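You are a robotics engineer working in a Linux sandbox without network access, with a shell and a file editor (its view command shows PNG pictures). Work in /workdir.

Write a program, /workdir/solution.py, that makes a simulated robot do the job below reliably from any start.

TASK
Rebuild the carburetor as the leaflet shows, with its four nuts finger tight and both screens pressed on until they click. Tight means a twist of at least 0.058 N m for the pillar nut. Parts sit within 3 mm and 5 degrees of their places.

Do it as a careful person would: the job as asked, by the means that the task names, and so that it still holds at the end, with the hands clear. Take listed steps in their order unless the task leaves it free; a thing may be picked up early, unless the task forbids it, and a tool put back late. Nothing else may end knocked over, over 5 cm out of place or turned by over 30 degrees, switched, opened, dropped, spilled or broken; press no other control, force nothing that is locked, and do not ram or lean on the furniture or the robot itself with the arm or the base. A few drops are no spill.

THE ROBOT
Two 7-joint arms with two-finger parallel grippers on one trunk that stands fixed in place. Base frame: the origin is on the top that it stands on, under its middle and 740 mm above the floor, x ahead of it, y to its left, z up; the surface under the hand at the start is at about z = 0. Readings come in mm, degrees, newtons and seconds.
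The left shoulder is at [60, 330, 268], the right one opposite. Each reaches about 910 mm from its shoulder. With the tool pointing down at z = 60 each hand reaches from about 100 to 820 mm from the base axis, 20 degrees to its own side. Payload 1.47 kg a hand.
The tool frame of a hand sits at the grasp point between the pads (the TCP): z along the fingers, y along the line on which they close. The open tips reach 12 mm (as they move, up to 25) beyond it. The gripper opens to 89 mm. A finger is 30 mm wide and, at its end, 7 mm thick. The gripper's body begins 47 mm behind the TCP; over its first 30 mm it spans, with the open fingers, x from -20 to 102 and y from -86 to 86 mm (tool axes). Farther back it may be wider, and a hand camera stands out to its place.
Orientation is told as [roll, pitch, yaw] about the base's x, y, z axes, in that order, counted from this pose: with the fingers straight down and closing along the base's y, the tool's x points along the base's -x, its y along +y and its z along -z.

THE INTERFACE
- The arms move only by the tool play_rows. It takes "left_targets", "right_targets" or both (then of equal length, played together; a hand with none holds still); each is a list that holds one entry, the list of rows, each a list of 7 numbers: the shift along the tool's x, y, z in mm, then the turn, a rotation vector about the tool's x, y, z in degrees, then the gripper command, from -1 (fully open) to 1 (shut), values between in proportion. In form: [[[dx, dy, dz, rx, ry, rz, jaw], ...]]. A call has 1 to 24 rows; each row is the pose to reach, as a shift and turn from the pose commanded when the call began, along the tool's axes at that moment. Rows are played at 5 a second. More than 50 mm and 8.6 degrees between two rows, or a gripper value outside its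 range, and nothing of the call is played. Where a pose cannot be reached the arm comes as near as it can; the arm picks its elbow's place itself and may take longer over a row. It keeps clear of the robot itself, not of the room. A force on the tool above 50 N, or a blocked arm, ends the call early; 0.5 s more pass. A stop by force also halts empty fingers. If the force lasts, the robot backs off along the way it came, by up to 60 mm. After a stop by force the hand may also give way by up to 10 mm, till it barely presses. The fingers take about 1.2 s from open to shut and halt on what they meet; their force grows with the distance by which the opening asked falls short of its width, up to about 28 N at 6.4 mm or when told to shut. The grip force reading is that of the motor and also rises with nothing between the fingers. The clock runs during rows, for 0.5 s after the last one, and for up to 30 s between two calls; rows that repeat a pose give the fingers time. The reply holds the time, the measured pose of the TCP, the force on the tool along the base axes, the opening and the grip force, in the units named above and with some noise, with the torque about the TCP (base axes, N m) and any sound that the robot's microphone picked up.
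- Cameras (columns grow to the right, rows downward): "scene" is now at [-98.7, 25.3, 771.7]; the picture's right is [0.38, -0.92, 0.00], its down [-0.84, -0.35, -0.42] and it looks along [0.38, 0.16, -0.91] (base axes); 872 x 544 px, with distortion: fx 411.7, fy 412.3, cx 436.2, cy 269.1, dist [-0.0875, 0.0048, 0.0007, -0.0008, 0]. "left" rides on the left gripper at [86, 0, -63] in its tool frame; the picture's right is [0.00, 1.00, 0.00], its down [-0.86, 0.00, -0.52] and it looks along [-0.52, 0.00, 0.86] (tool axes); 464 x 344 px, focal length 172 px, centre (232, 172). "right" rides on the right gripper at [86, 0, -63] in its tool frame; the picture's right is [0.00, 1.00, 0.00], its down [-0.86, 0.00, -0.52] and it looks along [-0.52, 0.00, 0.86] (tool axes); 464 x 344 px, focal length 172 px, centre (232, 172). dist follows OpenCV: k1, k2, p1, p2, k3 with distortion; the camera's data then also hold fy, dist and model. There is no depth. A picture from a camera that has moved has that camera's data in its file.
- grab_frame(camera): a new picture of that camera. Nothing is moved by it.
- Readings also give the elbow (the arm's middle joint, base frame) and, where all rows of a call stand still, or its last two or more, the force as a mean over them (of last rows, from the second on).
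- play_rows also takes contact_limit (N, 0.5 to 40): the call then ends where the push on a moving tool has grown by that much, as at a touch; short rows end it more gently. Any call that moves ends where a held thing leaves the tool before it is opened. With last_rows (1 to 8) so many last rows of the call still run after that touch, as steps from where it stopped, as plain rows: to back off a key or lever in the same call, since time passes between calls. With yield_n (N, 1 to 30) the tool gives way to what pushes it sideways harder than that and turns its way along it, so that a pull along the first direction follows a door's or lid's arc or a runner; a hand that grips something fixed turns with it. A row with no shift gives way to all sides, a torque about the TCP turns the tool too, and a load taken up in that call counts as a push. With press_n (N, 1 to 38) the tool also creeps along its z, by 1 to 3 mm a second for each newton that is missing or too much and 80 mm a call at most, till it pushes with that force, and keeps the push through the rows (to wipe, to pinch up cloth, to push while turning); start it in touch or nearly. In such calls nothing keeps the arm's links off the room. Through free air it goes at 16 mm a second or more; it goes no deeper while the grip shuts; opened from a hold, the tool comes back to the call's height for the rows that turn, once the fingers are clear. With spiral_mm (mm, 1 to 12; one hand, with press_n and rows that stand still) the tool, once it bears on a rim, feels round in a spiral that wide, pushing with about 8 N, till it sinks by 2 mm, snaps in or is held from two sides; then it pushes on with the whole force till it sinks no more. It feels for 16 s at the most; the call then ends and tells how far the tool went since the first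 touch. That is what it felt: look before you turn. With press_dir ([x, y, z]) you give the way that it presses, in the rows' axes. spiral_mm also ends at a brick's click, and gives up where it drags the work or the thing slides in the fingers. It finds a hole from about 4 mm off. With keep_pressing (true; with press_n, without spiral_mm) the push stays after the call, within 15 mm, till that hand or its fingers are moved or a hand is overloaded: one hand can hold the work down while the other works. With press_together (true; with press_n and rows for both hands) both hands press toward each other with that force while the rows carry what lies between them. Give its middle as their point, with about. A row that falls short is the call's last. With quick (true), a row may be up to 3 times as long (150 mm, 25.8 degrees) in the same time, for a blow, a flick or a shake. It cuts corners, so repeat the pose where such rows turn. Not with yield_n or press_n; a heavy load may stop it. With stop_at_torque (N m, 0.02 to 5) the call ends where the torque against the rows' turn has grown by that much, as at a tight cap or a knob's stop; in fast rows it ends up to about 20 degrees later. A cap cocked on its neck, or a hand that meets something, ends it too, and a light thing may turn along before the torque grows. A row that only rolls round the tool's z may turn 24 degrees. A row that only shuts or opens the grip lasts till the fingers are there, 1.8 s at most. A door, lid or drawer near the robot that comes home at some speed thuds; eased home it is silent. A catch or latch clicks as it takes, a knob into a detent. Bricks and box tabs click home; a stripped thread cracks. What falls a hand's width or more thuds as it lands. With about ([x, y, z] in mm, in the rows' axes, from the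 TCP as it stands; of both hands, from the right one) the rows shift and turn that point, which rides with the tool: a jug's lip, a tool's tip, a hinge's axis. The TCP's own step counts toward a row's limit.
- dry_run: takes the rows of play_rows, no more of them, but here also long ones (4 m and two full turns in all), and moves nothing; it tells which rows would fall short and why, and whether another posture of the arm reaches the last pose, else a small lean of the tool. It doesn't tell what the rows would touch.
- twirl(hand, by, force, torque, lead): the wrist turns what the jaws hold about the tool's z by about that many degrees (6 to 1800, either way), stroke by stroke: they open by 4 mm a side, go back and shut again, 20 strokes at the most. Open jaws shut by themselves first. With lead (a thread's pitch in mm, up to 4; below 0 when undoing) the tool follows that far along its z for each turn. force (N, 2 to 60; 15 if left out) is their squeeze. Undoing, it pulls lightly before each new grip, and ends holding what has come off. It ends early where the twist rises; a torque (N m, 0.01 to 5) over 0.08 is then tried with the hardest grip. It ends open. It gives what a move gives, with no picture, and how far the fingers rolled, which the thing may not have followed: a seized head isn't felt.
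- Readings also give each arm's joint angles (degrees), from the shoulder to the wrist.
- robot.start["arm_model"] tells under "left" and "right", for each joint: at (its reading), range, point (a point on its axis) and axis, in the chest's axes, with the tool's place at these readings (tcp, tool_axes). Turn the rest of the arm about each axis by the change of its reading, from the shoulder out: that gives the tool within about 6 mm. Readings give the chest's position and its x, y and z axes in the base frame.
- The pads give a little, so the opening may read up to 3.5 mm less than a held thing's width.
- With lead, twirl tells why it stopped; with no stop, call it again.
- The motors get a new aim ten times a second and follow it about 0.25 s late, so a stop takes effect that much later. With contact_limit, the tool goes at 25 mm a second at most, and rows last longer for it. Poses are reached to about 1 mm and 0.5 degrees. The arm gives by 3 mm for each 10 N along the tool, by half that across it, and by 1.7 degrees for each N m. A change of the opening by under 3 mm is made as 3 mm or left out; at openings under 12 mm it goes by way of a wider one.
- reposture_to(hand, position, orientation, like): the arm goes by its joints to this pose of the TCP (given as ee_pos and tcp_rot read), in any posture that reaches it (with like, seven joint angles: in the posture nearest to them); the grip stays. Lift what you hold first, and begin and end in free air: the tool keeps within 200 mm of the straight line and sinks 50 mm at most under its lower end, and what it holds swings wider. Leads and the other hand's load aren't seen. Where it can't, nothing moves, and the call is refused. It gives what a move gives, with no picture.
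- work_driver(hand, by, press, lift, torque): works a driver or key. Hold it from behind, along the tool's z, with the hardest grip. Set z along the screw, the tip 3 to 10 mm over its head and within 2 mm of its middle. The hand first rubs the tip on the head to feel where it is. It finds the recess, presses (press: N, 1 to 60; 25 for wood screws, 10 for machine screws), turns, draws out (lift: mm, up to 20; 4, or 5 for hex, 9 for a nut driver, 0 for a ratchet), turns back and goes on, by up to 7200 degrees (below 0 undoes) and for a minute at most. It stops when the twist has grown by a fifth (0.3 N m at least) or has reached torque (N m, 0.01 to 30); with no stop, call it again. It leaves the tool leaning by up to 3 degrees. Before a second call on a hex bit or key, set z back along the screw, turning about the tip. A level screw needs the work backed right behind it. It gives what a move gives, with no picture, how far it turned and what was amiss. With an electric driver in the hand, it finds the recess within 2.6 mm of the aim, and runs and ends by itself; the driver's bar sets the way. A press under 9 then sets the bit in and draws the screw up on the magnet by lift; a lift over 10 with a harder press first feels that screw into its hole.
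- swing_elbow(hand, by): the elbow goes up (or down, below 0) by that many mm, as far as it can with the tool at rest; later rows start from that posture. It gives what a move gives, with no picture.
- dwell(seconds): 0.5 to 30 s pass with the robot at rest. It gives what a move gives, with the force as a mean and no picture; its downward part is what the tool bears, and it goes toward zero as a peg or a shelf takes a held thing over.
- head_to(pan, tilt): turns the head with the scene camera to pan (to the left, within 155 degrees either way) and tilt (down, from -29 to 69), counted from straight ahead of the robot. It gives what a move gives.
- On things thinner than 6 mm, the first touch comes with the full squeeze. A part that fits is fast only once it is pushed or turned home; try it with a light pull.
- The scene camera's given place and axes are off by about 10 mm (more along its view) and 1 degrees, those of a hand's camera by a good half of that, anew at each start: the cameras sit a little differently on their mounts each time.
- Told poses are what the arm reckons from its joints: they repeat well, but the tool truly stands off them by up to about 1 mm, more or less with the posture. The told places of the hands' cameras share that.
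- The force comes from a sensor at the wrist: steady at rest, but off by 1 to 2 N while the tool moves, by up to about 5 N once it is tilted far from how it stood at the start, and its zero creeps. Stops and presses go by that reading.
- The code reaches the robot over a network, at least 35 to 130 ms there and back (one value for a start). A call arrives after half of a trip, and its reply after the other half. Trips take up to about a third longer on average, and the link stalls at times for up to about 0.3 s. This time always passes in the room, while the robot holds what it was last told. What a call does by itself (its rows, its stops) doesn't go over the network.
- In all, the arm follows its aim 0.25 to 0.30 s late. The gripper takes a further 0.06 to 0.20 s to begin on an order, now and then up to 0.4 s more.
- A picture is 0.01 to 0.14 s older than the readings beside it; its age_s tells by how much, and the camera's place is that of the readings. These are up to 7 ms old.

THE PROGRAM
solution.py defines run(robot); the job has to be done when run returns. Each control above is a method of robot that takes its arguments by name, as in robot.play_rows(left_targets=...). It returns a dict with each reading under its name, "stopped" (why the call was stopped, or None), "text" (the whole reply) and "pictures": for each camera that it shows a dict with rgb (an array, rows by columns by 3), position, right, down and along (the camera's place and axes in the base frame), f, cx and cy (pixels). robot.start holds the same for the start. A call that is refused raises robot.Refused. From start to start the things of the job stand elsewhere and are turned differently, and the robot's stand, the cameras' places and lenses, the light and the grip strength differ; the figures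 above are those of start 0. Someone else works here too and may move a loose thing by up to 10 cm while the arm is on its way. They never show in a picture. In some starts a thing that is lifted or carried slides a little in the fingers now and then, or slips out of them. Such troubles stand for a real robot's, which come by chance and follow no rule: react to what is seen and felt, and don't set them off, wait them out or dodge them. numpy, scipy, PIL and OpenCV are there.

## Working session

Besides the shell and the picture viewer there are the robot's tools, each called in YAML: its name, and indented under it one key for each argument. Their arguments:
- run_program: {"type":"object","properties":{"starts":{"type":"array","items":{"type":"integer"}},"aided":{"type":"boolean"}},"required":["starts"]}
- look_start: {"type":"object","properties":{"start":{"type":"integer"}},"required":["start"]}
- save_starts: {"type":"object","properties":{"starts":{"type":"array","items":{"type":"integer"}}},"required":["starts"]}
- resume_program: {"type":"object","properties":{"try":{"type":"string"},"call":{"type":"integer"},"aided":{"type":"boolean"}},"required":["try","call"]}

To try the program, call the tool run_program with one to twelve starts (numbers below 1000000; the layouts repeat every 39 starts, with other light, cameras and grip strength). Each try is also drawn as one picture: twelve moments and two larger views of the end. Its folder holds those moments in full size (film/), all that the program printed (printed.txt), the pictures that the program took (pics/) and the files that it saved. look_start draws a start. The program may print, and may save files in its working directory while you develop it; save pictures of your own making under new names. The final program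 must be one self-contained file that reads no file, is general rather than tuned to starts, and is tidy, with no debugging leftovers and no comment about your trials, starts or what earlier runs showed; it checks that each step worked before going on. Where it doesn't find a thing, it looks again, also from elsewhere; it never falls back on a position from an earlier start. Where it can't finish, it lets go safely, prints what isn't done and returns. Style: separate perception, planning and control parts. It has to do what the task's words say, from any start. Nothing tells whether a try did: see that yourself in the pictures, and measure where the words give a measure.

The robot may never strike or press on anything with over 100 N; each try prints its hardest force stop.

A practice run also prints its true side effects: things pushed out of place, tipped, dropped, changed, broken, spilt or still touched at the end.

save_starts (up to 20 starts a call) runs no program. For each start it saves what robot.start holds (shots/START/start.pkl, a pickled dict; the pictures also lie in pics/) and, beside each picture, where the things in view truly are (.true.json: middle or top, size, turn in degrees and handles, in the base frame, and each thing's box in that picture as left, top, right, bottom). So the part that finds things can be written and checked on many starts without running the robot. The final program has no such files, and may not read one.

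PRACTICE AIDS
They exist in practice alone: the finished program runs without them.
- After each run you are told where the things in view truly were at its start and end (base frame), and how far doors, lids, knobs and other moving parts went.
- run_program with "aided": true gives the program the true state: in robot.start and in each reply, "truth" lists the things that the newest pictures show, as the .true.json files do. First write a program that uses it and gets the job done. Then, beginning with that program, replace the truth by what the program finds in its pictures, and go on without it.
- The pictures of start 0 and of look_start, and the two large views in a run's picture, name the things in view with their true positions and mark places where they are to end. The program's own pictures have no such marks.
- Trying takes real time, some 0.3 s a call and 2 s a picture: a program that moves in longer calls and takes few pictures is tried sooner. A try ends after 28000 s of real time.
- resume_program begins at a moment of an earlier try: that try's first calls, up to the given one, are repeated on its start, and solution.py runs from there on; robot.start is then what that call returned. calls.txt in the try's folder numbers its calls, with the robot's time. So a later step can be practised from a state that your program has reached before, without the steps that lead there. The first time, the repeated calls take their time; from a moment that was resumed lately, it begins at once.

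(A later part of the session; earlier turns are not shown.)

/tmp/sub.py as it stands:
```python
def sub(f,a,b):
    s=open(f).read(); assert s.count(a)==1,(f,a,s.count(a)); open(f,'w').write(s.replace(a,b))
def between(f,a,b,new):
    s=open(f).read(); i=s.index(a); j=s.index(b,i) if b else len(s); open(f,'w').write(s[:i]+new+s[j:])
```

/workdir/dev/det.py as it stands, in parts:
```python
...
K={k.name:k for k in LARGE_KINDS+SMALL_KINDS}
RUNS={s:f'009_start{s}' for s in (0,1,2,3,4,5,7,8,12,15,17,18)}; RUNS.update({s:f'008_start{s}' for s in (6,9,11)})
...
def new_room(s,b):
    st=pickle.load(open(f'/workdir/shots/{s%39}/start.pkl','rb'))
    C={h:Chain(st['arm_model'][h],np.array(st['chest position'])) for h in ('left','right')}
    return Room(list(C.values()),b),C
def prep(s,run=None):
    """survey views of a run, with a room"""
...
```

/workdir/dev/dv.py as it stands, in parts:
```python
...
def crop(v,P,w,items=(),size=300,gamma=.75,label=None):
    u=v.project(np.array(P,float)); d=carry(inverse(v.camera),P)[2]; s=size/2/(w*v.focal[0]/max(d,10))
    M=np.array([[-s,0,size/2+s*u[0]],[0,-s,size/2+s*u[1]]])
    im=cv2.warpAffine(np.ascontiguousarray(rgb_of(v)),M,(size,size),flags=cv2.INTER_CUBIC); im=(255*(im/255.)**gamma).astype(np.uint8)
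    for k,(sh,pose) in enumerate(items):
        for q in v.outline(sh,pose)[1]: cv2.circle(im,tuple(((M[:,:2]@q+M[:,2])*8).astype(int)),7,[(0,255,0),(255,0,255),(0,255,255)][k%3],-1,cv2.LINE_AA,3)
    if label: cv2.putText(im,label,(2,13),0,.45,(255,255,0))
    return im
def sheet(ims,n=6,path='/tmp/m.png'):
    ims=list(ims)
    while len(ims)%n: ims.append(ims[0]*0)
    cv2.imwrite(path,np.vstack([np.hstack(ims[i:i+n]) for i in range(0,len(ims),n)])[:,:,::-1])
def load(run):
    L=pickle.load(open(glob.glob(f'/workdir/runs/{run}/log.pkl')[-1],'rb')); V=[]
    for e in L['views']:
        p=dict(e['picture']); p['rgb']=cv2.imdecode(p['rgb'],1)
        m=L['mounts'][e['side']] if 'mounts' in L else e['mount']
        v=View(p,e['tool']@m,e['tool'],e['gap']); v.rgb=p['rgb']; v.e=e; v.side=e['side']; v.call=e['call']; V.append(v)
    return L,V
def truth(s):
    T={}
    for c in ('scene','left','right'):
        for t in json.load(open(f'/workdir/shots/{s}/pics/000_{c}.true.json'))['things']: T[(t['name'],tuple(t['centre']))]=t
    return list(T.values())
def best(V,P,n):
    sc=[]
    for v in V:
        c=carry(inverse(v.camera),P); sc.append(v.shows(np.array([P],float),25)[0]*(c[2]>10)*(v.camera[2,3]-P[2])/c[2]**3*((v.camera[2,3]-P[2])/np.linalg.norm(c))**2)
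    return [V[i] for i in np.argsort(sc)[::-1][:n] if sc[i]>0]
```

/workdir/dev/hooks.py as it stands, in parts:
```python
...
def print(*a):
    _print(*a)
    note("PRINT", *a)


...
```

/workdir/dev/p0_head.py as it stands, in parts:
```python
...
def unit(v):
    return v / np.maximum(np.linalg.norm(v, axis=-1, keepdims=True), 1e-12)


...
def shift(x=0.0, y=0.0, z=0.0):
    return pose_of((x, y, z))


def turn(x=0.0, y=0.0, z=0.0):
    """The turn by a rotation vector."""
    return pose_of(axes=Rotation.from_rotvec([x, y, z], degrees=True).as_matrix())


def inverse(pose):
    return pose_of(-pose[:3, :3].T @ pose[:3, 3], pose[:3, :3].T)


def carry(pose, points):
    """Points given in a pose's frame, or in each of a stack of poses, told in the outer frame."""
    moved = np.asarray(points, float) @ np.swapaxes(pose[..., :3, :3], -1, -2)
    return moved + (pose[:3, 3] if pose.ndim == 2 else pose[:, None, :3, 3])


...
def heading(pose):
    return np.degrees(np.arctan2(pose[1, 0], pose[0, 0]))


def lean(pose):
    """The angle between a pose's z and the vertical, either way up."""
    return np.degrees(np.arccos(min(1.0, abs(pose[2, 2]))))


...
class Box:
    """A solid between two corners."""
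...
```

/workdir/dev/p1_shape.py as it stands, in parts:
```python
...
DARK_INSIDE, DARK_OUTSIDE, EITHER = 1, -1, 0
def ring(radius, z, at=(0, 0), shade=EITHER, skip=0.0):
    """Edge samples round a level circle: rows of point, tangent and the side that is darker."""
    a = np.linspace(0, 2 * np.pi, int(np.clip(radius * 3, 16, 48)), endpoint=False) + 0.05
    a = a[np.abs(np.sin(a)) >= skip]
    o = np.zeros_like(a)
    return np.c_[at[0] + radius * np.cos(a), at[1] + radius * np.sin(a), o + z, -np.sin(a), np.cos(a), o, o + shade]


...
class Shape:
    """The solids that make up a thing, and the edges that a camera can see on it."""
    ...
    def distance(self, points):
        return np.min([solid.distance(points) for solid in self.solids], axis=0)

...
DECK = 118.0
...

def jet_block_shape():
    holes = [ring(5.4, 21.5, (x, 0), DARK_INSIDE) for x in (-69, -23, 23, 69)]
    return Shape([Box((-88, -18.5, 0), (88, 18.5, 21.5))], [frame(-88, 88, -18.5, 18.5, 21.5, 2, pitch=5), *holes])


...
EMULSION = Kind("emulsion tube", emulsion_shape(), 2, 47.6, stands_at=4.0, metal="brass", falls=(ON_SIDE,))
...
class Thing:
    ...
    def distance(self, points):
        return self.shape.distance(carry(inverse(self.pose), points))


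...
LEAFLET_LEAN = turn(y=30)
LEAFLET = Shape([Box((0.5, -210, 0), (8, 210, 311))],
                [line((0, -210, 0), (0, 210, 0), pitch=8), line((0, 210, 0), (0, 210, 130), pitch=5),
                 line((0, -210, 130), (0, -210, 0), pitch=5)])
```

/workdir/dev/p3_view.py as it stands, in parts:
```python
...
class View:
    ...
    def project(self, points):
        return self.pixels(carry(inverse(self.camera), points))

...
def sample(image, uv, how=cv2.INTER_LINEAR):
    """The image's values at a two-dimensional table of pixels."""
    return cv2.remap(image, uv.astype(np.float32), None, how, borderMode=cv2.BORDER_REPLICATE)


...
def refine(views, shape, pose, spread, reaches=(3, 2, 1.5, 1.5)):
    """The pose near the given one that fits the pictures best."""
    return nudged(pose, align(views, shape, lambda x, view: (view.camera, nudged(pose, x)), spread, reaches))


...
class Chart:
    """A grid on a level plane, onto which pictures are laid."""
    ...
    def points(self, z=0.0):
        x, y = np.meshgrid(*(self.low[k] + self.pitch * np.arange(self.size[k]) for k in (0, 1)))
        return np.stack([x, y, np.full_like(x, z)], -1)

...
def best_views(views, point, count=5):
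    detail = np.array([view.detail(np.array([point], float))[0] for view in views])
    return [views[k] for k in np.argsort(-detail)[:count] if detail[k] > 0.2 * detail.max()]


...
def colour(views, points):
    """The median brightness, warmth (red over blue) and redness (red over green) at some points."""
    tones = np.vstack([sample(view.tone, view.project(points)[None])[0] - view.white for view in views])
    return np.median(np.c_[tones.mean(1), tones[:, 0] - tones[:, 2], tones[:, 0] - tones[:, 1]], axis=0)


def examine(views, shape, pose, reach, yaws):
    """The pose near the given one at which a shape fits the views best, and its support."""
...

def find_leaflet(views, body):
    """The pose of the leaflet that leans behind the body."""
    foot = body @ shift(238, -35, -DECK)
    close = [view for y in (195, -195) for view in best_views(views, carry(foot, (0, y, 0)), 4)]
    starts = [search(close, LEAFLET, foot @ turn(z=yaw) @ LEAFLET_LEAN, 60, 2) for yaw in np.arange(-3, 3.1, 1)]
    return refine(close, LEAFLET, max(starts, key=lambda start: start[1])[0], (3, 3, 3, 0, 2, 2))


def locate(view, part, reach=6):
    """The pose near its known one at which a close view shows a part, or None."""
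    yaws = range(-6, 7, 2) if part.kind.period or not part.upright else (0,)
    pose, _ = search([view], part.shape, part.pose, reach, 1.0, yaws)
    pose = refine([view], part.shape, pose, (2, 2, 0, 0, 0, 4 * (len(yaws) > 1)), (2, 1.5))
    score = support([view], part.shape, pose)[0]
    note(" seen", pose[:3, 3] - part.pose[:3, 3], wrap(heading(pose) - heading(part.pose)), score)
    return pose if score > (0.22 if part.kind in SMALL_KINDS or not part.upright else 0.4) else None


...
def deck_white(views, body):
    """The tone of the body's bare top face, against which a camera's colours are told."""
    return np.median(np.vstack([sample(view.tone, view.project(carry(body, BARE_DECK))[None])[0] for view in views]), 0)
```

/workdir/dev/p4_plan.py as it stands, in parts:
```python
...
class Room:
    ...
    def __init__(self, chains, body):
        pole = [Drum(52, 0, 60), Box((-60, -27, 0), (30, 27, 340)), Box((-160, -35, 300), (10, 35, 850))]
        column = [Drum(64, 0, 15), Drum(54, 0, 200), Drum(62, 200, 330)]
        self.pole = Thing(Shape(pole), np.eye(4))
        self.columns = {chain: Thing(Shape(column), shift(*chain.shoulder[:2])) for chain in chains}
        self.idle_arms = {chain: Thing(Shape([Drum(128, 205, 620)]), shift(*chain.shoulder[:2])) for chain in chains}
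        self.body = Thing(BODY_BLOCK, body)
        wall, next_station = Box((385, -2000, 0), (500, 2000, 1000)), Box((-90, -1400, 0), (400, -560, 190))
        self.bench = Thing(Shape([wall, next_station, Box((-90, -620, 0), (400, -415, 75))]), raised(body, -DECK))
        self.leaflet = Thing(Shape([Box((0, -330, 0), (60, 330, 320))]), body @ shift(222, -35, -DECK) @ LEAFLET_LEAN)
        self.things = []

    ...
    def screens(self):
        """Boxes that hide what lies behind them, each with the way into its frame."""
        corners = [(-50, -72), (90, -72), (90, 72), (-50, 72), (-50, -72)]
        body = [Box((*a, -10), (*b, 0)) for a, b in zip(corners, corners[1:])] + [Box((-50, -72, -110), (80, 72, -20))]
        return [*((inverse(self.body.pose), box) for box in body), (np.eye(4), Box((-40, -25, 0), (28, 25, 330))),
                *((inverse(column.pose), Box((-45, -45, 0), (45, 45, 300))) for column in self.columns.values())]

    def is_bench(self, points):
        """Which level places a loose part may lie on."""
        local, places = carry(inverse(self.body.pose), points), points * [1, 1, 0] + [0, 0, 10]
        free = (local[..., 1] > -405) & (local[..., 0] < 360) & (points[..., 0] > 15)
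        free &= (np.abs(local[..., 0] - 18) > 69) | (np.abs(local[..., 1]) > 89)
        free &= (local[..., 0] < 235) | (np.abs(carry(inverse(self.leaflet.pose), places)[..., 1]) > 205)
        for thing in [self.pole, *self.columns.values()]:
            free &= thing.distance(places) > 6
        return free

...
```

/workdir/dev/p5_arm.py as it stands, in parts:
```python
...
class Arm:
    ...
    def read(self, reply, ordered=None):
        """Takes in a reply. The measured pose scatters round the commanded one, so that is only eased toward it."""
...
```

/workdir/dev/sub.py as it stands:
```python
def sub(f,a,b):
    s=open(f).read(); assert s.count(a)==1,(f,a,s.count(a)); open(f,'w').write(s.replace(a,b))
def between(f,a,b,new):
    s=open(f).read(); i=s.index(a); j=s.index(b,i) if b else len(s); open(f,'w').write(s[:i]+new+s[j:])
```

```bash
cd /workdir/dev; cat > /tmp/a.py <<'E'
exec(open('det.py').read())
ims=[]
for s in (10,16,13):
    L,V=load(RUNS[s]); b=L['body']; _,_,leaf=pickle.load(open(f'stock/{s}.pkl','rb'))
    y=(inverse(b)@leaf)[1,3]
    nominal=b@shift(230,y,-118)@LEAFLET_LEAN
    for yy in (-200,200):
        P=carry(nominal,(0,yy,5))
        vs=best(V,P,12)
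        if len(vs)<2: ims+=[np.zeros((400,400,3),np.uint8)]*2; continue
        side=max(vs,key=lambda v:abs(unit(v.camera[:3,3]-P)[1]))
        for v in (vs[0],side): ims.append(crop(v,P,110,[(LEAFLET,nominal),(LEAFLET,leaf)],size=400,label=f'{s} {v.call} {(v.camera[:3,3]-P).round()}'))
sheet(ims,4)
E
python3 - < /tmp/a.py 2>&1 | grep -v Warn
```

```text
(no output)
```

View /tmp/m.png

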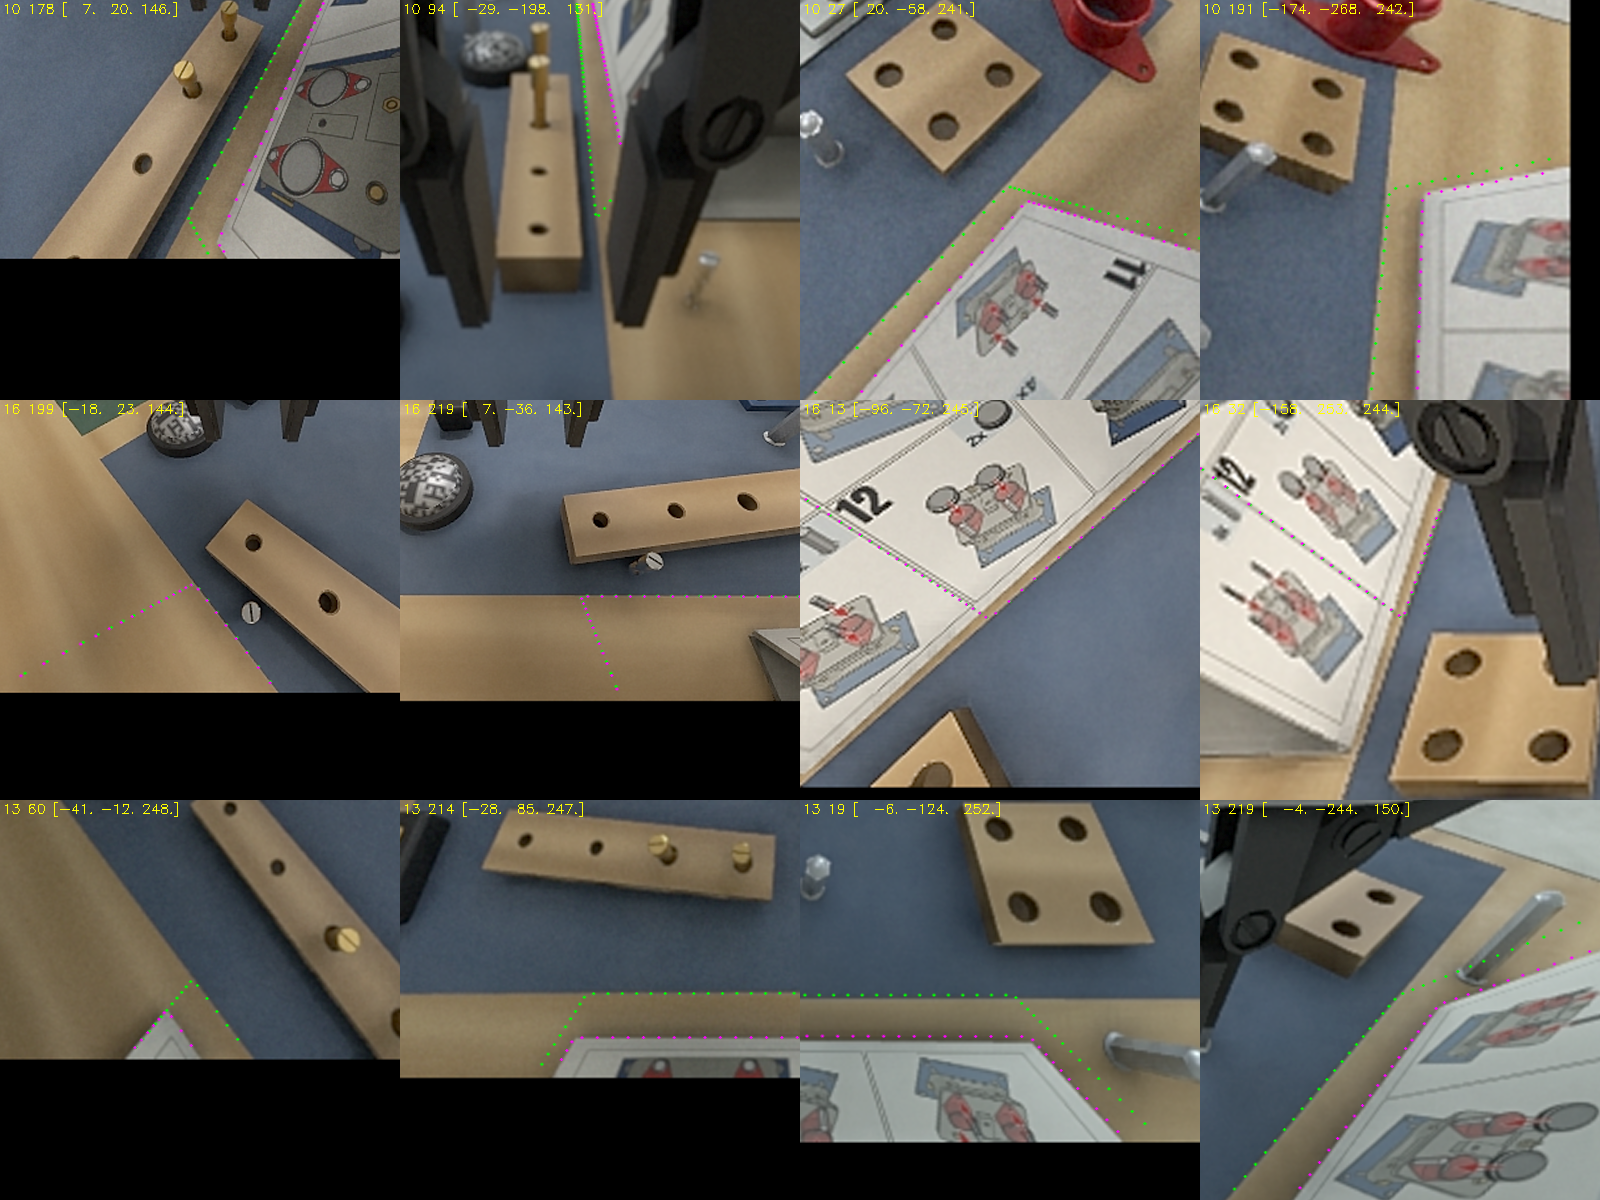

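```bash
cd /workdir/dev; cat > /tmp/a.py <<'E'
exec(open('sub.py').read())
between('p3_view.py','def find_leaflet','def locate(','''def find_leaflet(views, body):
    """The pose of the leaflet that leans behind the body. Its paper gives back more blue than the wood round it."""
    foot, edges = body @ shift(240, 0, 5 - DECK), LEAFLET.edges
    close = {view for y in (-260, -130, 130, 260) for view in best_views(views, carry(foot, (0, y, 0)), 4)}
    shifts, inward = Chart((-24, -140), (24, 140), 3).points().reshape(-1, 3), 3 * np.cross((1, 0, 0), edges[:, 3:6])
    poses = [foot @ turn(z=yaw) @ LEAFLET_LEAN for yaw in (-2, -1, 0, 1, 2)]
    contrast = np.zeros((len(poses), len(shifts)))
    for pose, total in zip(poses, contrast):
        for view in close:
            inner, outer = (view.project(carry(pose, edges[:, :3] + way) + shifts[:, None]) for way in (inward, -inward))
            step = sample(view.tone, inner)[..., 2] - sample(view.tone, outer)[..., 2]
            total += (np.clip(step, -0.3, 0.3) * ((inner > 0) & (inner < view.size)).all(-1)).sum(1)
    i, j = np.unravel_index(contrast.argmax(), contrast.shape)
    return refine(list(close), LEAFLET, shift(*shifts[j]) @ poses[i], (2, 2, 1, 0, 1, 1), (2, 1.5))


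''')
sub('p1_shape.py','Box((0.5, -210, 0), (8, 210, 311))','Box((0.5, -210, 0), (10, 210, 311))')
E
python3 - < /tmp/a.py
cat > /tmp/a.py <<'E'
exec(open('det.py').read())
ims=[]
for s in RUNS:
    t0=time.time(); room,C,V=prep(s); b=room.body.pose; leaf=room.leaflet.pose
    t0=time.time(); find_leaflet(V,b)
    print(s,(inverse(b)@leaf)[:3,3],round(heading(leaf),1),round(lean(leaf),1),round(time.time()-t0,1))
    for yy in (-210,210):
        P=carry(leaf,(0,yy,5)); vs=best(V,P,1)
        ims.append(crop(vs[0],P,60,[(LEAFLET,leaf)],size=160,label=f'{s}') if vs else np.zeros((160,160,3),np.uint8))
sheet(ims,8)
E
python3 - < /tmp/a.py 2>&1 | grep -v Warn
```

```text
0 [ 239.92  -47.73 -113.94] 2.2 29.6 1.9
1 [ 240.39  -56.21 -112.72] 1.4 30.5 2.0
2 [ 242.45  -12.36 -113.3 ] 0.9 29.9 1.8
3 [ 245.86    6.5  -113.62] 0.5 30.2 1.7
4 [ 234.79   -0.4  -112.96] 0.1 29.5 1.4
5 [ 222.88    8.92 -115.37] 2.0 30.6 1.7
6 [ 230.31  -16.98 -112.29] 0.5 30.3 1.9
7 [ 236.67    7.45 -113.06] 0.6 30.1 2.1
8 [ 233.84    0.42 -113.09] -0.1 29.4 2.0
9 [ 234.27    0.54 -112.8 ] 0.0 30.7 1.9
10 [ 246.27    7.24 -113.15] 0.8 30.3 2.1
11 [ 230.92   11.5  -112.74] 0.2 30.2 1.7
12 [ 233.84   -0.62 -113.82] 0.0 30.1 2.2
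13 [ 249.96  -11.17 -113.97] -0.1 30.6 1.9
14 [ 233.61    0.83 -113.52] -0.1 29.8 1.9
15 [ 241.27   -1.6  -113.89] 0.0 29.8 2.0
16 [ 238.45   44.49 -112.65] 2.1 29.8 1.5
17 [ 234.18    7.03 -112.92] 0.0 29.9 1.8
18 [ 228.06   43.41 -113.77] -0.1 30.2 1.9
19 [ 240.46   20.07 -113.36] 0.6 29.1 1.6
```

View /tmp/m.png

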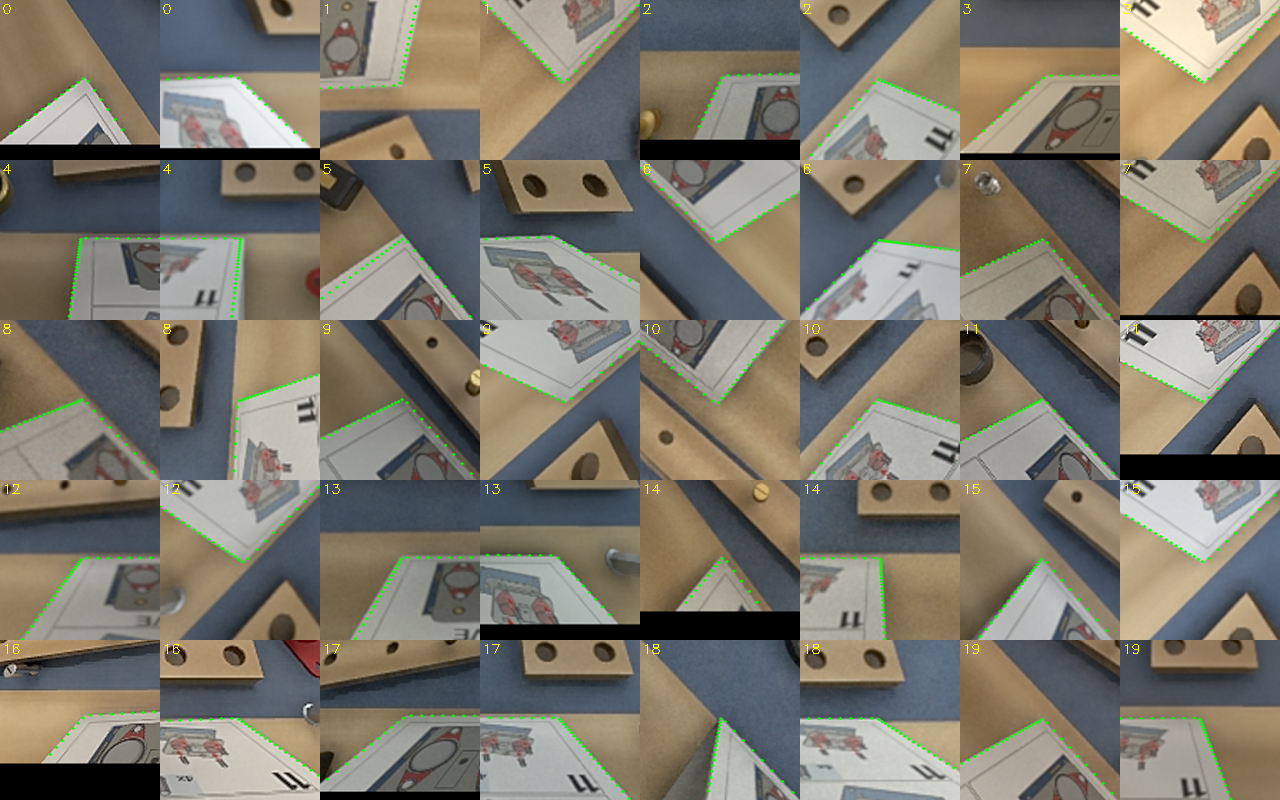

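```bash
cd /workdir/dev; cat > /tmp/a.py <<'E'
exec(open('sub.py').read())
sub('p3_view.py','Chart((-24, -140), (24, 140), 3)','Chart((-36, -120), (30, 120), 3)')
sub('p3_view.py','for yaw in (-2, -1, 0, 1, 2)]','for yaw in np.arange(-6, 6.1, 1)]')
sub('p3_view.py','(2, 2, 1, 0, 1, 1), (2, 1.5))','(2, 2, 1, 0, 1, 1))')
E
python3 - < /tmp/a.py
cat > /tmp/a.py <<'E'
exec(open('det.py').read())
ims=[]
for s in (5,10,4):
    room,C,V=prep(s); b=room.body.pose; leaf=room.leaflet.pose
    print(s,(inverse(b)@leaf)[:3,3],round(heading(leaf),1),round(lean(leaf),1))
    _,F,_=pickle.load(open(f'stock/{s}.pkl','rb'))
    print([(n,p[:2,3].round(),round(heading(p))) for n,p in F if 'block' in n or 'emul' in n])
    for t in truth(s):
        if t['name']=='emulsion tube':
            at=t['centre'][:2]; close=best_views(V,(*at,25),6)
            pose,score=examine(close,EMULSION.shape,shift(*at,4),6,(0,))
            print(at,len(close),pose[:3,3],score,colour(close,carry(pose,[(0,0,47.6-d) for d in (3,6,9)])))
            ims+=[crop(v,(*at,30),40,[(EMULSION.shape,pose)],size=220,label=f'{s} {v.call}') for v in close]
            while len(ims)%6: ims.append(ims[0]*0)
sheet(ims,6)
E
python3 - < /tmp/a.py 2>&1 | grep -v Warn; grep -h "suspects\|FOUND\|found" ../runs/021_start{5,10}/notes.txt | cut -c1-330 | head -12
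```

```text
5 [ 222.89    9.3  -115.53] 2.0 30.7
[('jet block', array([ 420., -178.]), 62), ('nut block', array([464., 311.]), 1)]
[452.0, -118.0] 6 [ 452.49 -117.38    3.47] 0.38417824829416486 [-0.55  0.66  0.19]
[430.0, -158.0] 6 [ 430.68 -158.14    3.42] 0.3367235970028726 [-0.63  0.65  0.2 ]
10 [ 246.26    7.22 -113.13] 0.8 30.3
[('jet block', array([ 504., -146.]), 91), ('nut block', array([465., 261.]), 0), ('emulsion tube', array([503., -76.]), 0)]
[503.0, -77.0] 6 [503.09 -76.38   3.44] 0.45651788447120417 [-0.63  0.69  0.2 ]
[503.0, -123.0] 6 [ 504.04 -123.7     3.49] 0.38296886673555003 [-0.68  0.69  0.21]
4 [ 234.87   -0.32 -113.04] 0.2 29.0
[('jet block', array([ 467., -122.]), 97), ('nut block', array([466., 261.]), 0), ('emulsion tube', array([ 465., -100.]), 0)]
[458.0, -54.0] 6 [459.91 -53.94   3.45] 0.2752922669329232 [-0.46  0.63  0.19]
[464.0, -100.0] 6 [464.37 -99.64   3.43] 0.5180224500569758 [-0.43  0.66  0.19]
[67 111s] found 19
[67 111s]   suspects pillar nut [(np.float64(0.59), array([169., 360.])), (np.float64(0.44), array([ 567., -200.])), (np.float64(0.35), array([484., 264.])), (np.float64(0.33), array([ 537., -216.])), (np.float64(0.27), array([ 594., -135.]))]
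[80 162s] FOUND pillar nut [170.59 360.07   5.96] 88 0.67
[80 162s]   suspects emulsion tube [(np.float64(0.38), array([ 452., -117.])), (np.float64(0.38), array([ 538., -211.])), (np.float64(0.37), array([169., 349.])), (np.float64(0.34), array([ 431., -158.])), (np.float64(0.32), array([332., 437.]))]
[85 178s] FOUND emulsion tube [ 452.11 -118.16   28.67] 0 0.72
[85 178s]   suspects emulsion tube [(np.float64(0.38), array([ 538., -211.])), (np.float64(0.37), array([169., 349.])), (np.float64(0.34), array([ 431., -158.])), (np.float64(0.32), array([332., 437.]))]
[109 223s] FOUND emulsion tube [ 430.72 -158.92   28.83] 0 0.7
[347 638s]   suspects float [(np.float64(0.37), array([325., 173.])), (np.float64(0.36), array([276., 176.])), (np.float64(0.35), array([302., 173.])), (np.float64(0.27), array([470., 259.])), (np.float64(0.25), array([458., 242.]))]
[394 743s]   suspects float [(np.float64(0.36), array([540.,  71.])), (np.float64(0.28), array([325., 165.])), (np.float64(0.23), array([ 467., -135.])), (np.float64(0.23), array([ 557., -160.])), (np.float64(0.22), array([ 426., -115.]))]
[409 779s] FOUND float [542.97  71.93  17.32] 0 0.36
[418 801s]   suspects float [(np.float64(0.4), array([542.,  71.])), (np.float64(0.26), array([533., -60.])), (np.float64(0.22), array([449., 171.])), (np.float64(0.21), array([524., -52.])), (np.float64(0.21), array([540., 169.]))]
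[433 839s] FOUND float [547.92  72.11  17.33] 0 0.36
```

View /tmp/m.png

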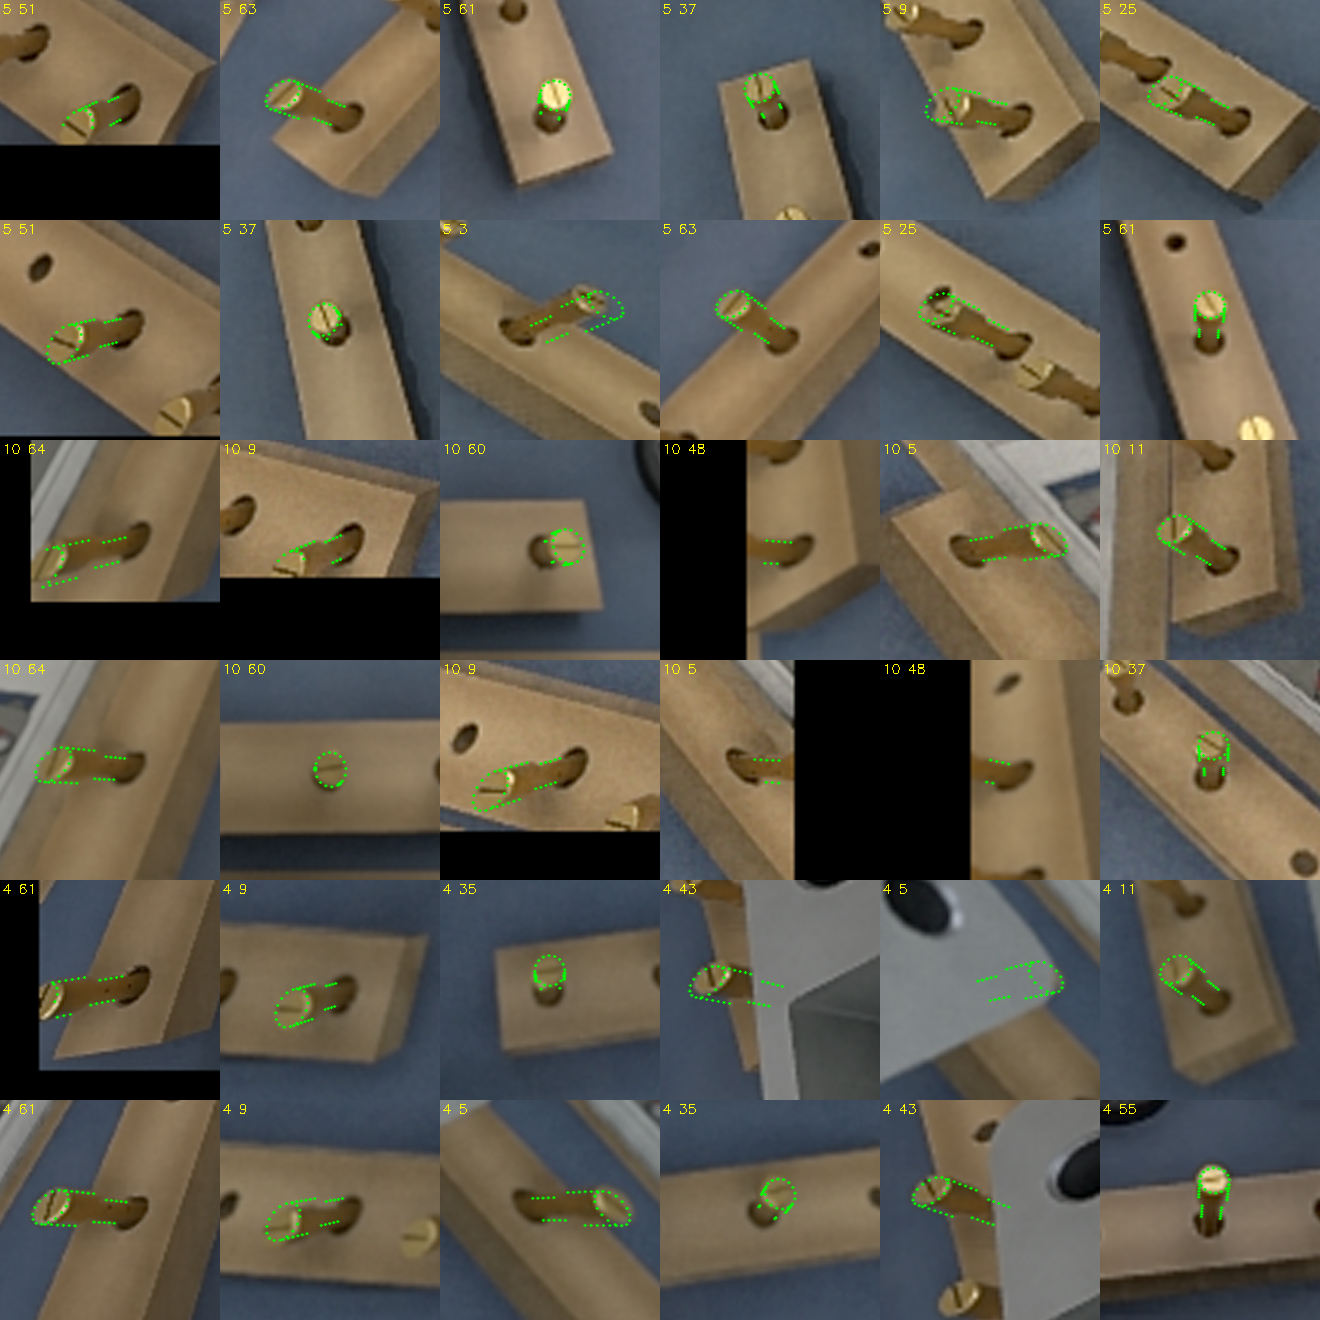

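```bash
cd /workdir/dev; cat > /tmp/a.py <<'E'
exec(open('sub.py').read())
sub('p4_plan.py','''        body = [Box((*a, -10), (*b, 0)) for a, b in zip(corners, corners[1:])] + [Box((-50, -72, -110), (80, 72, -20))]
''','''        body = [Box((*a, -14), (*b, 0)) for a, b in zip(corners, corners[1:])]
        body += [Box((-50, -72, -16), (90, 72, -14)), Box((-30, -72, -DECK), (80, 72, -16))]
''')
between('p4_plan.py','    def is_bench(self, points):','        for thing in [self.pole','''    def is_bench(self, points):
        """Which level places a loose part may lie on."""
        places = points * [1, 1, 0] + [0, 0, 10]
        local, behind = carry(inverse(self.body.pose), places), carry(LEAFLET_LEAN @ inverse(self.leaflet.pose), places)
        free = (local[..., 1] > -405) & (local[..., 0] < 360) & (points[..., 0] > 15)
        free &= (np.abs(local[..., 0] - 15) > 66) | (np.abs(local[..., 1]) > 86)
        free &= (behind[..., 0] < 0) | (np.abs(behind[..., 1]) > 208)
''')
sub('p4_plan.py','''        self.leaflet = Thing(Shape([Box((0, -330, 0), (60, 330, 320))]), body @ shift(222, -35, -DECK) @ LEAFLET_LEAN)''',
'''        self.leaflet = Thing(Shape([Box((0, -300, 0), (60, 300, 320))]), body @ shift(215, 0, -DECK) @ LEAFLET_LEAN)''')
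sub('p1_shape.py','''def jet_block_shape():
    holes = [ring(5.4, 21.5, (x, 0), DARK_INSIDE) for x in (-69, -23, 23, 69)]''','''RACK_HOLES = [(x, 0) for x in (-69, -23, 23, 69)]


def jet_block_shape():
    holes = [ring(5.4, 21.5, at, DARK_INSIDE) for at in RACK_HOLES]''')
E
python3 - < /tmp/a.py
cat > /tmp/a.py <<'E'
exec(open('det.py').read())
for s in RUNS:
    room,C,V=prep(s); b=room.body.pose
    _,F,_=pickle.load(open(f'stock/{s}.pkl','rb'))
    blk=[p for n,p in F if n=='jet block'][0]; T=[t['centre'][:2] for t in truth(s) if t['name']=='emulsion tube']
    out=[]
    for h in RACK_HOLES:
        at=carry(blk,(*h,0))[:2]; close=best_views(V,(*at,35),6)
        pose,score=examine(close,EMULSION.shape,shift(*at,4),2,(0,))
        d=min(np.hypot(*(at-t)) for t in T)
        out.append(f"{'T' if d<5 else '-'}{score:.2f}")
    print(s,*out)
E
python3 - < /tmp/a.py 2>&1 | grep -v Warn
```

```text
0 --0.01 -0.07 T0.50 T0.47
1 -0.02 -0.04 T0.61 T0.46
2 -0.11 -0.01 T0.53 T0.59
3 --0.04 --0.03 T0.50 T0.50
4 --0.15 --0.04 T0.52 T0.39
5 --0.06 -0.05 T0.34 T0.38
6 --0.06 -0.09 T0.44 T0.53
7 --0.03 --0.06 T0.50 T0.61
8 -0.06 -0.12 T0.44 T0.48
9 --0.04 --0.07 T0.54 T0.51
10 -0.03 --0.03 T0.28 T0.43
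11 --0.10 --0.07 T0.58 T0.58
12 --0.06 --0.09 T0.55 T0.56
13 --0.01 --0.00 T0.53 T0.53
14 --0.11 --0.00 T0.55 T0.52
15 --0.07 --0.00 T0.54 T0.58
16 --0.03 --0.01 T0.51 T0.51
17 --0.01 --0.07 T0.50 T0.50
18 -0.02 -0.03 T0.45 T0.54
19 --0.12 -0.10 T0.48 T0.58
```

```bash
cd /workdir/dev; cat lie.py evlie.py; grep -h "recognise\|FOUND" ../runs/021_start{0,2,5,19}/notes.txt | sed 's/np.float64//g' | cut -c1-150 | awk '!/recognise float/ || NR%4==0' | head -60
```

```text
exec(open('det.py').read())
NAME['air trumpet']=TRUMPET
def lying(s):
    L,V=load(f'019_start{s}')
    T={}
    for v in V:
        tt=v.e['truth']; tt=tt['things'] if isinstance(tt,dict) else tt
        for t in tt or []: T[t['name'],tuple(t['centre'])]=t
    return L,V,[t for t in T.values() if abs(t.get('tilt',0))>20 and t['centre'][2]<60 and t['centre'][1]>L['body'][1,3]-400]
exec(open('lie.py').read())
K={k.name:k for k in LARGE_KINDS+SMALL_KINDS}
RUNS.update({100+s:f'019_start{s}' for s in (4,12,7,15)})
def note(*a): pass
for s in (4,12,7,15):
    L,_,TT=lying(s); _,V,b=prep(100+s)
    for v in V: v.white=L['whites'][v.side]
    near=[v for v in V if v.e['role']=='near']; far=[v for v in V if v.e['role']=='far']
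    known=[Thing(K[n].shape,p,K[n]) for n,p in pickle.load(open(f'/workdir/runs/019_start{s}/known.pkl','rb'))]
    T={}
    for v in V:
        tt=v.e['truth']; tt=tt['things'] if isinstance(tt,dict) else tt
        for t in tt or []: T[t['name'],tuple(t['centre'])]=t
    for t in TT:
        k=NAME[t['name']]; P=np.array(t['centre'],float); t0=time.time()
        others=[Thing(Shape([Drum(max(o['size'])/2-1,0,20)]),shift(*o['centre'][:2])) for o in T.values() if o is not T[t['name'],tuple(t['centre'])] and o['name'] in NAME and 'cover' not in o['name'] and np.linalg.norm(o['centre'][:2]-P[:2])>max(o['size'])/2+5]
        S=suspects(far,P[:2]-200,P[:2]+200,bench(b)[2],k,known+others)
        print(s,t['name'],f'{time.time()-t0:.1f}s',[(round(float(sc),2),round(float(np.linalg.norm(at-P[:2])))) for sc,at in S[:5]],end=' ')
        W=best(near,P,3)
        if W: t0=time.time(); sc,th=recognise(W,k,P[:2]+2); print('=>',round(sc,2),(th.middle-P).round(1),round(lean(th.pose)),round(np.degrees(np.arctan2(th.pose[1,2],th.pose[0,2]))),end='')
        print()
[69 148s]   recognise pump spring [ 127.26 -154.55] 2 [((0.62), 0), ((0.34), 90), ((0.31), 90)]
[69 148s] FOUND pump spring [ 127.01 -154.45   10.14] 0 0.62
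[110 229s]   recognise choke tube [ 79.54 -36.6 ] 2 [((0.81), 0), ((0.37), 90), ((0.37), 90)]
[110 229s] FOUND choke tube [ 80.32 -36.67  12.48] 0 0.81
[359 682s]   recognise float [149.45 317.05] 6 [((0.17), 0), ((0.02), 90), ((0.05), 90), ((0.06), 0), ((0.06), 0)]
[371 712s] FOUND float [498.15  19.72  16.73] 0 0.37
[383 736s]   recognise float [ 407.36 -122.15] 2 [((0.2), 0), ((0.34), 90), ((0.13), 90), ((0.34), 0), ((0.34), 0)]
[419 815s]   recognise float [463.9  297.04] 2 [((0.18), 0), ((0.13), 90), ((0.14), 90), ((0.13), 0), ((0.13), 0)]
[419 815s] FOUND float [421.61 252.33  16.26] 0 0.37
[442 865s]   recognise float [494.9  193.35] 2 [((0.23), 0), ((0.16), 90), ((0.07), 90), ((0.16), 0), ((0.16), 0)]
[533 1036s]   recognise float [416.79 601.32] 2 [((0.25), 0), ((0.28), 90), ((0.19), 90), ((0.35), 0), ((0.35), 0)]
[564 1106s]   recognise float [236.53  -8.39] 1 [((0.39), 0), ((0.42), 90), ((0.43), 90), ((0.68), 0), ((0.68), 0)]
[564 1106s] FOUND float [235.28   0.98  16.6 ] 0 0.68
[580 1142s]   recognise float [ 338.98 -127.83] 2 [((0.04), 0), ((0.07), 90), ((0.06), 90), ((0.09), 0), ((0.09), 0)]
[580 1142s] FOUND float [234.91  -3.42  17.24] 0 0.37
[588 1164s] FOUND float [234.12  -1.34  16.84] 0 0.44
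[603 1196s]   recognise float [ 361.79 -135.98] 2 [((0.17), 0), ((0.25), 90), ((0.1), 90), ((0.27), 0), ((0.27), 0)]
[646 1286s]   recognise float [254.19 190.06] 2 [((0.19), 0), ((0.17), 90), ((0.07), 90), ((0.2), 0), ((0.2), 0)]
[707 1399s]   recognise float [191.72 604.59] 2 [((0.31), 0), ((0.22), 90), ((0.1), 90), ((0.3), 0), ((0.3), 0)]
[269 496s] FOUND float [268.37 114.42  13.21] 90 0.41
[326 616s]   recognise float [520.3  251.41] 2 [((0.33), 0), ((0.15), 90), ((0.11), 90), ((0.24), 0), ((0.24), 0)]
[388 717s]   recognise float [235.99 555.13] 2 [((0.25), 0), ((0.16), 90), ((0.14), 90), ((0.21), 0), ((0.21), 0)]
[388 717s] FOUND float [451.93 559.65  16.1 ] 0 0.41
[420 780s]   recognise float [582.78 430.66] 2 [((0.08), 0), ((0.06), 90), ((0.02), 90), ((0.08), 0), ((0.08), 0)]
[506 924s]   recognise float [314.52 544.86] 2 [((0.22), 0), ((0.22), 90), ((0.18), 90), ((0.31), 0), ((0.31), 0)]
[520 955s] FOUND float [ 473.77 -117.13   13.18] 90 0.36
[534 989s]   recognise float [ 481.59 -223.63] 2 [((0.24), 0), ((0.44), 90), ((0.25), 90), ((0.4), 0), ((0.4), 0)]
[534 989s] FOUND float [ 474.54 -222.83   12.78] 90 0.44
[554 1026s]   recognise float [ 536.29 -138.82] 2 [((0.14), 0), ((0.21), 90), ((0.17), 90), ((0.22), 0), ((0.22), 0)]
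[589 1094s] FOUND float [ 468.89 -225.27   16.24] 0 0.42
[611 1136s] FOUND float [ 468.73 -224.16   16.16] 0 0.44
[80 162s]   recognise pillar nut [169.12 360.07] 6 [((0.07), 0), ((0.67), 88), ((0.65), 88)]
[80 162s] FOUND pillar nut [170.59 360.07   5.96] 88 0.67
[85 178s]   recognise emulsion tube [ 452.43 -117.48] 2 [((0.72), 0), ((0.19), 90), ((0.18), 90)]
[85 178s] FOUND emulsion tube [ 452.11 -118.16   28.67] 0 0.72
[89 188s]   recognise emulsion tube [ 537.73 -211.21] 2 []
[104 212s]   recognise emulsion tube [169.42 349.27] 7 []
[109 223s]   recognise emulsion tube [ 430.72 -158.12] 2 [((0.7), 0), ((0.09), 90), ((0.08), 90)]
[109 223s] FOUND emulsion tube [ 430.72 -158.92   28.83] 0 0.7
[399 757s]   recognise float [539.98  70.56] 2 [((0.36), 0), ((0.22), 90), ((0.22), 90), ((0.23), 0), ((0.23), 0)]
[409 779s] FOUND float [542.97  71.93  17.32] 0 0.36
[422 810s]   recognise float [541.69  70.99] 2 [((0.36), 0), ((0.2), 90), ((0.17), 90), ((0.29), 0), ((0.29), 0)]
[433 839s] FOUND float [547.92  72.11  17.33] 0 0.36
[446 874s]   recognise float [541.43  71.86] 2 [((0.32), 0), ((0.25), 90), ((0.22), 90), ((0.29), 0), ((0.29), 0)]
[484 958s]   recognise float [511.1  312.09] 2 [((0.25), 0), ((0.36), 90), ((0.23), 90), ((0.44), 0), ((0.44), 0)]
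[484 958s] FOUND float [497.08 306.22  16.71] 0 0.44
[505 1003s] FOUND float [495.68 304.32  16.76] 0 0.47
[526 1046s] FOUND float [495.24 304.5   16.9 ] 0 0.47
[543 1084s]   recognise float [517.37 320.86] 2 [((0.29), 0), ((0.31), 90), ((0.21), 90), ((0.32), 0), ((0.32), 0)]
[547 1089s] FOUND float [496.99 304.27  16.52] 0 0.46
[568 1135s]   recognise float [360.77 278.96] 2 [((0.21), 0), ((0.16), 90), ((0.19), 90), ((0.17), 0), ((0.17), 0)]
[572 1142s] FOUND float [496.8  304.48  16.79] 0 0.47
[265 493s]   recognise float [474.92 241.5 ] 2 [((0.18), 0), ((0.16), 90), ((0.09), 90), ((0.16), 0), ((0.16), 0)]
[308 591s]   recognise float [481.9  -70.84] 2 [((0.22), 0), ((0.41), 90), ((0.23), 90), ((0.46), 0), ((0.46), 0)]
[308 591s] FOUND float [467.74 -83.47  16.02] 0 0.46
[340 670s]   recognise float [481.94 -70.9 ] 2 [((0.24), 0), ((0.41), 90), ((0.23), 90), ((0.37), 0), ((0.37), 0)]
[340 670s] FOUND float [473.08 -77.67  12.99] 90 0.41
[360 712s]   recognise float [ 500.6  -172.13] 2 [((0.25), 0), ((0.41), 90), ((0.23), 90), ((0.2), 0), ((0.2), 0)]
[360 712s] FOUND float [ 489.46 -185.17   12.87] 90 0.41
[380 749s]   recognise float [ 610.03 -122.69] 2 [((0.18), 0), ((0.19), 90), ((0.11), 90), ((0.2), 0), ((0.2), 0)]
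```

```bash
cd /workdir/dev; cat > /tmp/a.py <<'E'
exec(open('det.py').read())
from collections import defaultdict
def core(shape):
    g=np.stack(np.meshgrid(*[np.linspace(-.9,.9,9)]*3),-1).reshape(-1,3)*shape.bounds.half+shape.bounds.middle
    return g[shape.distance(g)<-0.5]
R=defaultdict(list)
for s in RUNS:
    room,C,V=prep(s) if False else (None,None,None)
    L,V=load(RUNS[s]); b,F,_=pickle.load(open(f'stock/{s}.pkl','rb')); room,C=new_room(s,b)
    if os.path.exists(f'/workdir/runs/{RUNS[s]}/notes.txt'):
        n=[int(l[1:].split()[0]) for l in open(f'/workdir/runs/{RUNS[s]}/notes.txt') if '] found ' in l]
        if n: V=[v for v in V if v.call<=n[0]]
    for v in V: v.screens+=room.screens()
    for side in ('left','right'):
        vs=[v for v in V if v.side==side]
        if vs:
            w=deck_white(vs[:4],b)
            for v in vs: v.white=w
    for n,p in F:
        close=best_views(V,carry(p,(0,0,15)),4)
        R[n].append(colour(close,carry(p,core(K[n].shape))))
    for n,P in (('mat',(150,100,-118)),('mat',(-100,-100,-118)),('wood',(290,-280,-118)),('plate',(60,-80,-112))):
        P=carry(b,P); close=best_views(V,P,4)
        if close: R[n].append(colour(close,P+np.array([(i,j,0) for i in (-3,0,3) for j in (-3,0,3)])))
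for n,r in R.items(): print(f'{n:16}',len(core(K[n].shape)) if n in K else '',len(r),np.min(r,0),np.median(r,0),np.max(r,0))
E
python3 - < /tmp/a.py 2>&1 | grep -v Warn
```

```text
cover            182 20 [-0.5   0.02 -0.01] [-0.24  0.04 -0.01] [0.05 0.07 0.  ]
jet block        729 20 [-0.6   0.42  0.17] [-0.51  0.48  0.19] [-0.33  0.5   0.2 ]
nut block        729 20 [-0.67  0.45  0.18] [-0.45  0.48  0.18] [-0.24  0.52  0.2 ]
trumpet          180 40 [-1.57 -0.02  0.07] [-1.31  0.7   0.71] [-0.98  0.99  0.88]
screen           372 40 [-0.83 -0.02 -0.01] [-0.65  0.01  0.  ] [-0.4   0.04  0.01]
float            488 20 [-1.23 -0.03  0.  ] [-1.02  0.07  0.03] [-0.87  0.18  0.08]
booster venturi  120 40 [-1.1   0.42  0.06] [-0.78  0.48  0.1 ] [-0.31  0.68  0.19]
choke tube       36 40 [-1.59 -0.17 -0.06] [-1.18 -0.01  0.01] [-0.96  0.25  0.11]
pump plunger     240 19 [-0.82  0.5   0.15] [-0.56  0.58  0.17] [-0.24  0.73  0.24]
pillar nut       317 79 [-0.8  -0.1  -0.04] [-0.5  -0.04 -0.02] [-0.11  0.22  0.09]
idle jet         317 37 [-0.91 -0.23 -0.1 ] [-0.66 -0.11 -0.05] [0.04 0.46 0.17]
emulsion tube    240 36 [-0.81  0.58  0.19] [-0.68  0.64  0.21] [-0.53  0.68  0.25]
mat               40 [-1.31 -0.29 -0.12] [-0.58  0.12  0.06] [-0.02  0.4   0.17]
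wood              20 [-1.11  0.03  0.03] [-0.34  0.43  0.16] [-0.2   0.47  0.18]
plate             20 [-0.85 -0.44 -0.18] [-0.74 -0.39 -0.15] [-0.29  0.01 -0.01]
pump spring      441 14 [-0.67 -0.04 -0.01] [-0.48 -0.01 -0.  ] [-0.27  0.07  0.03]
```

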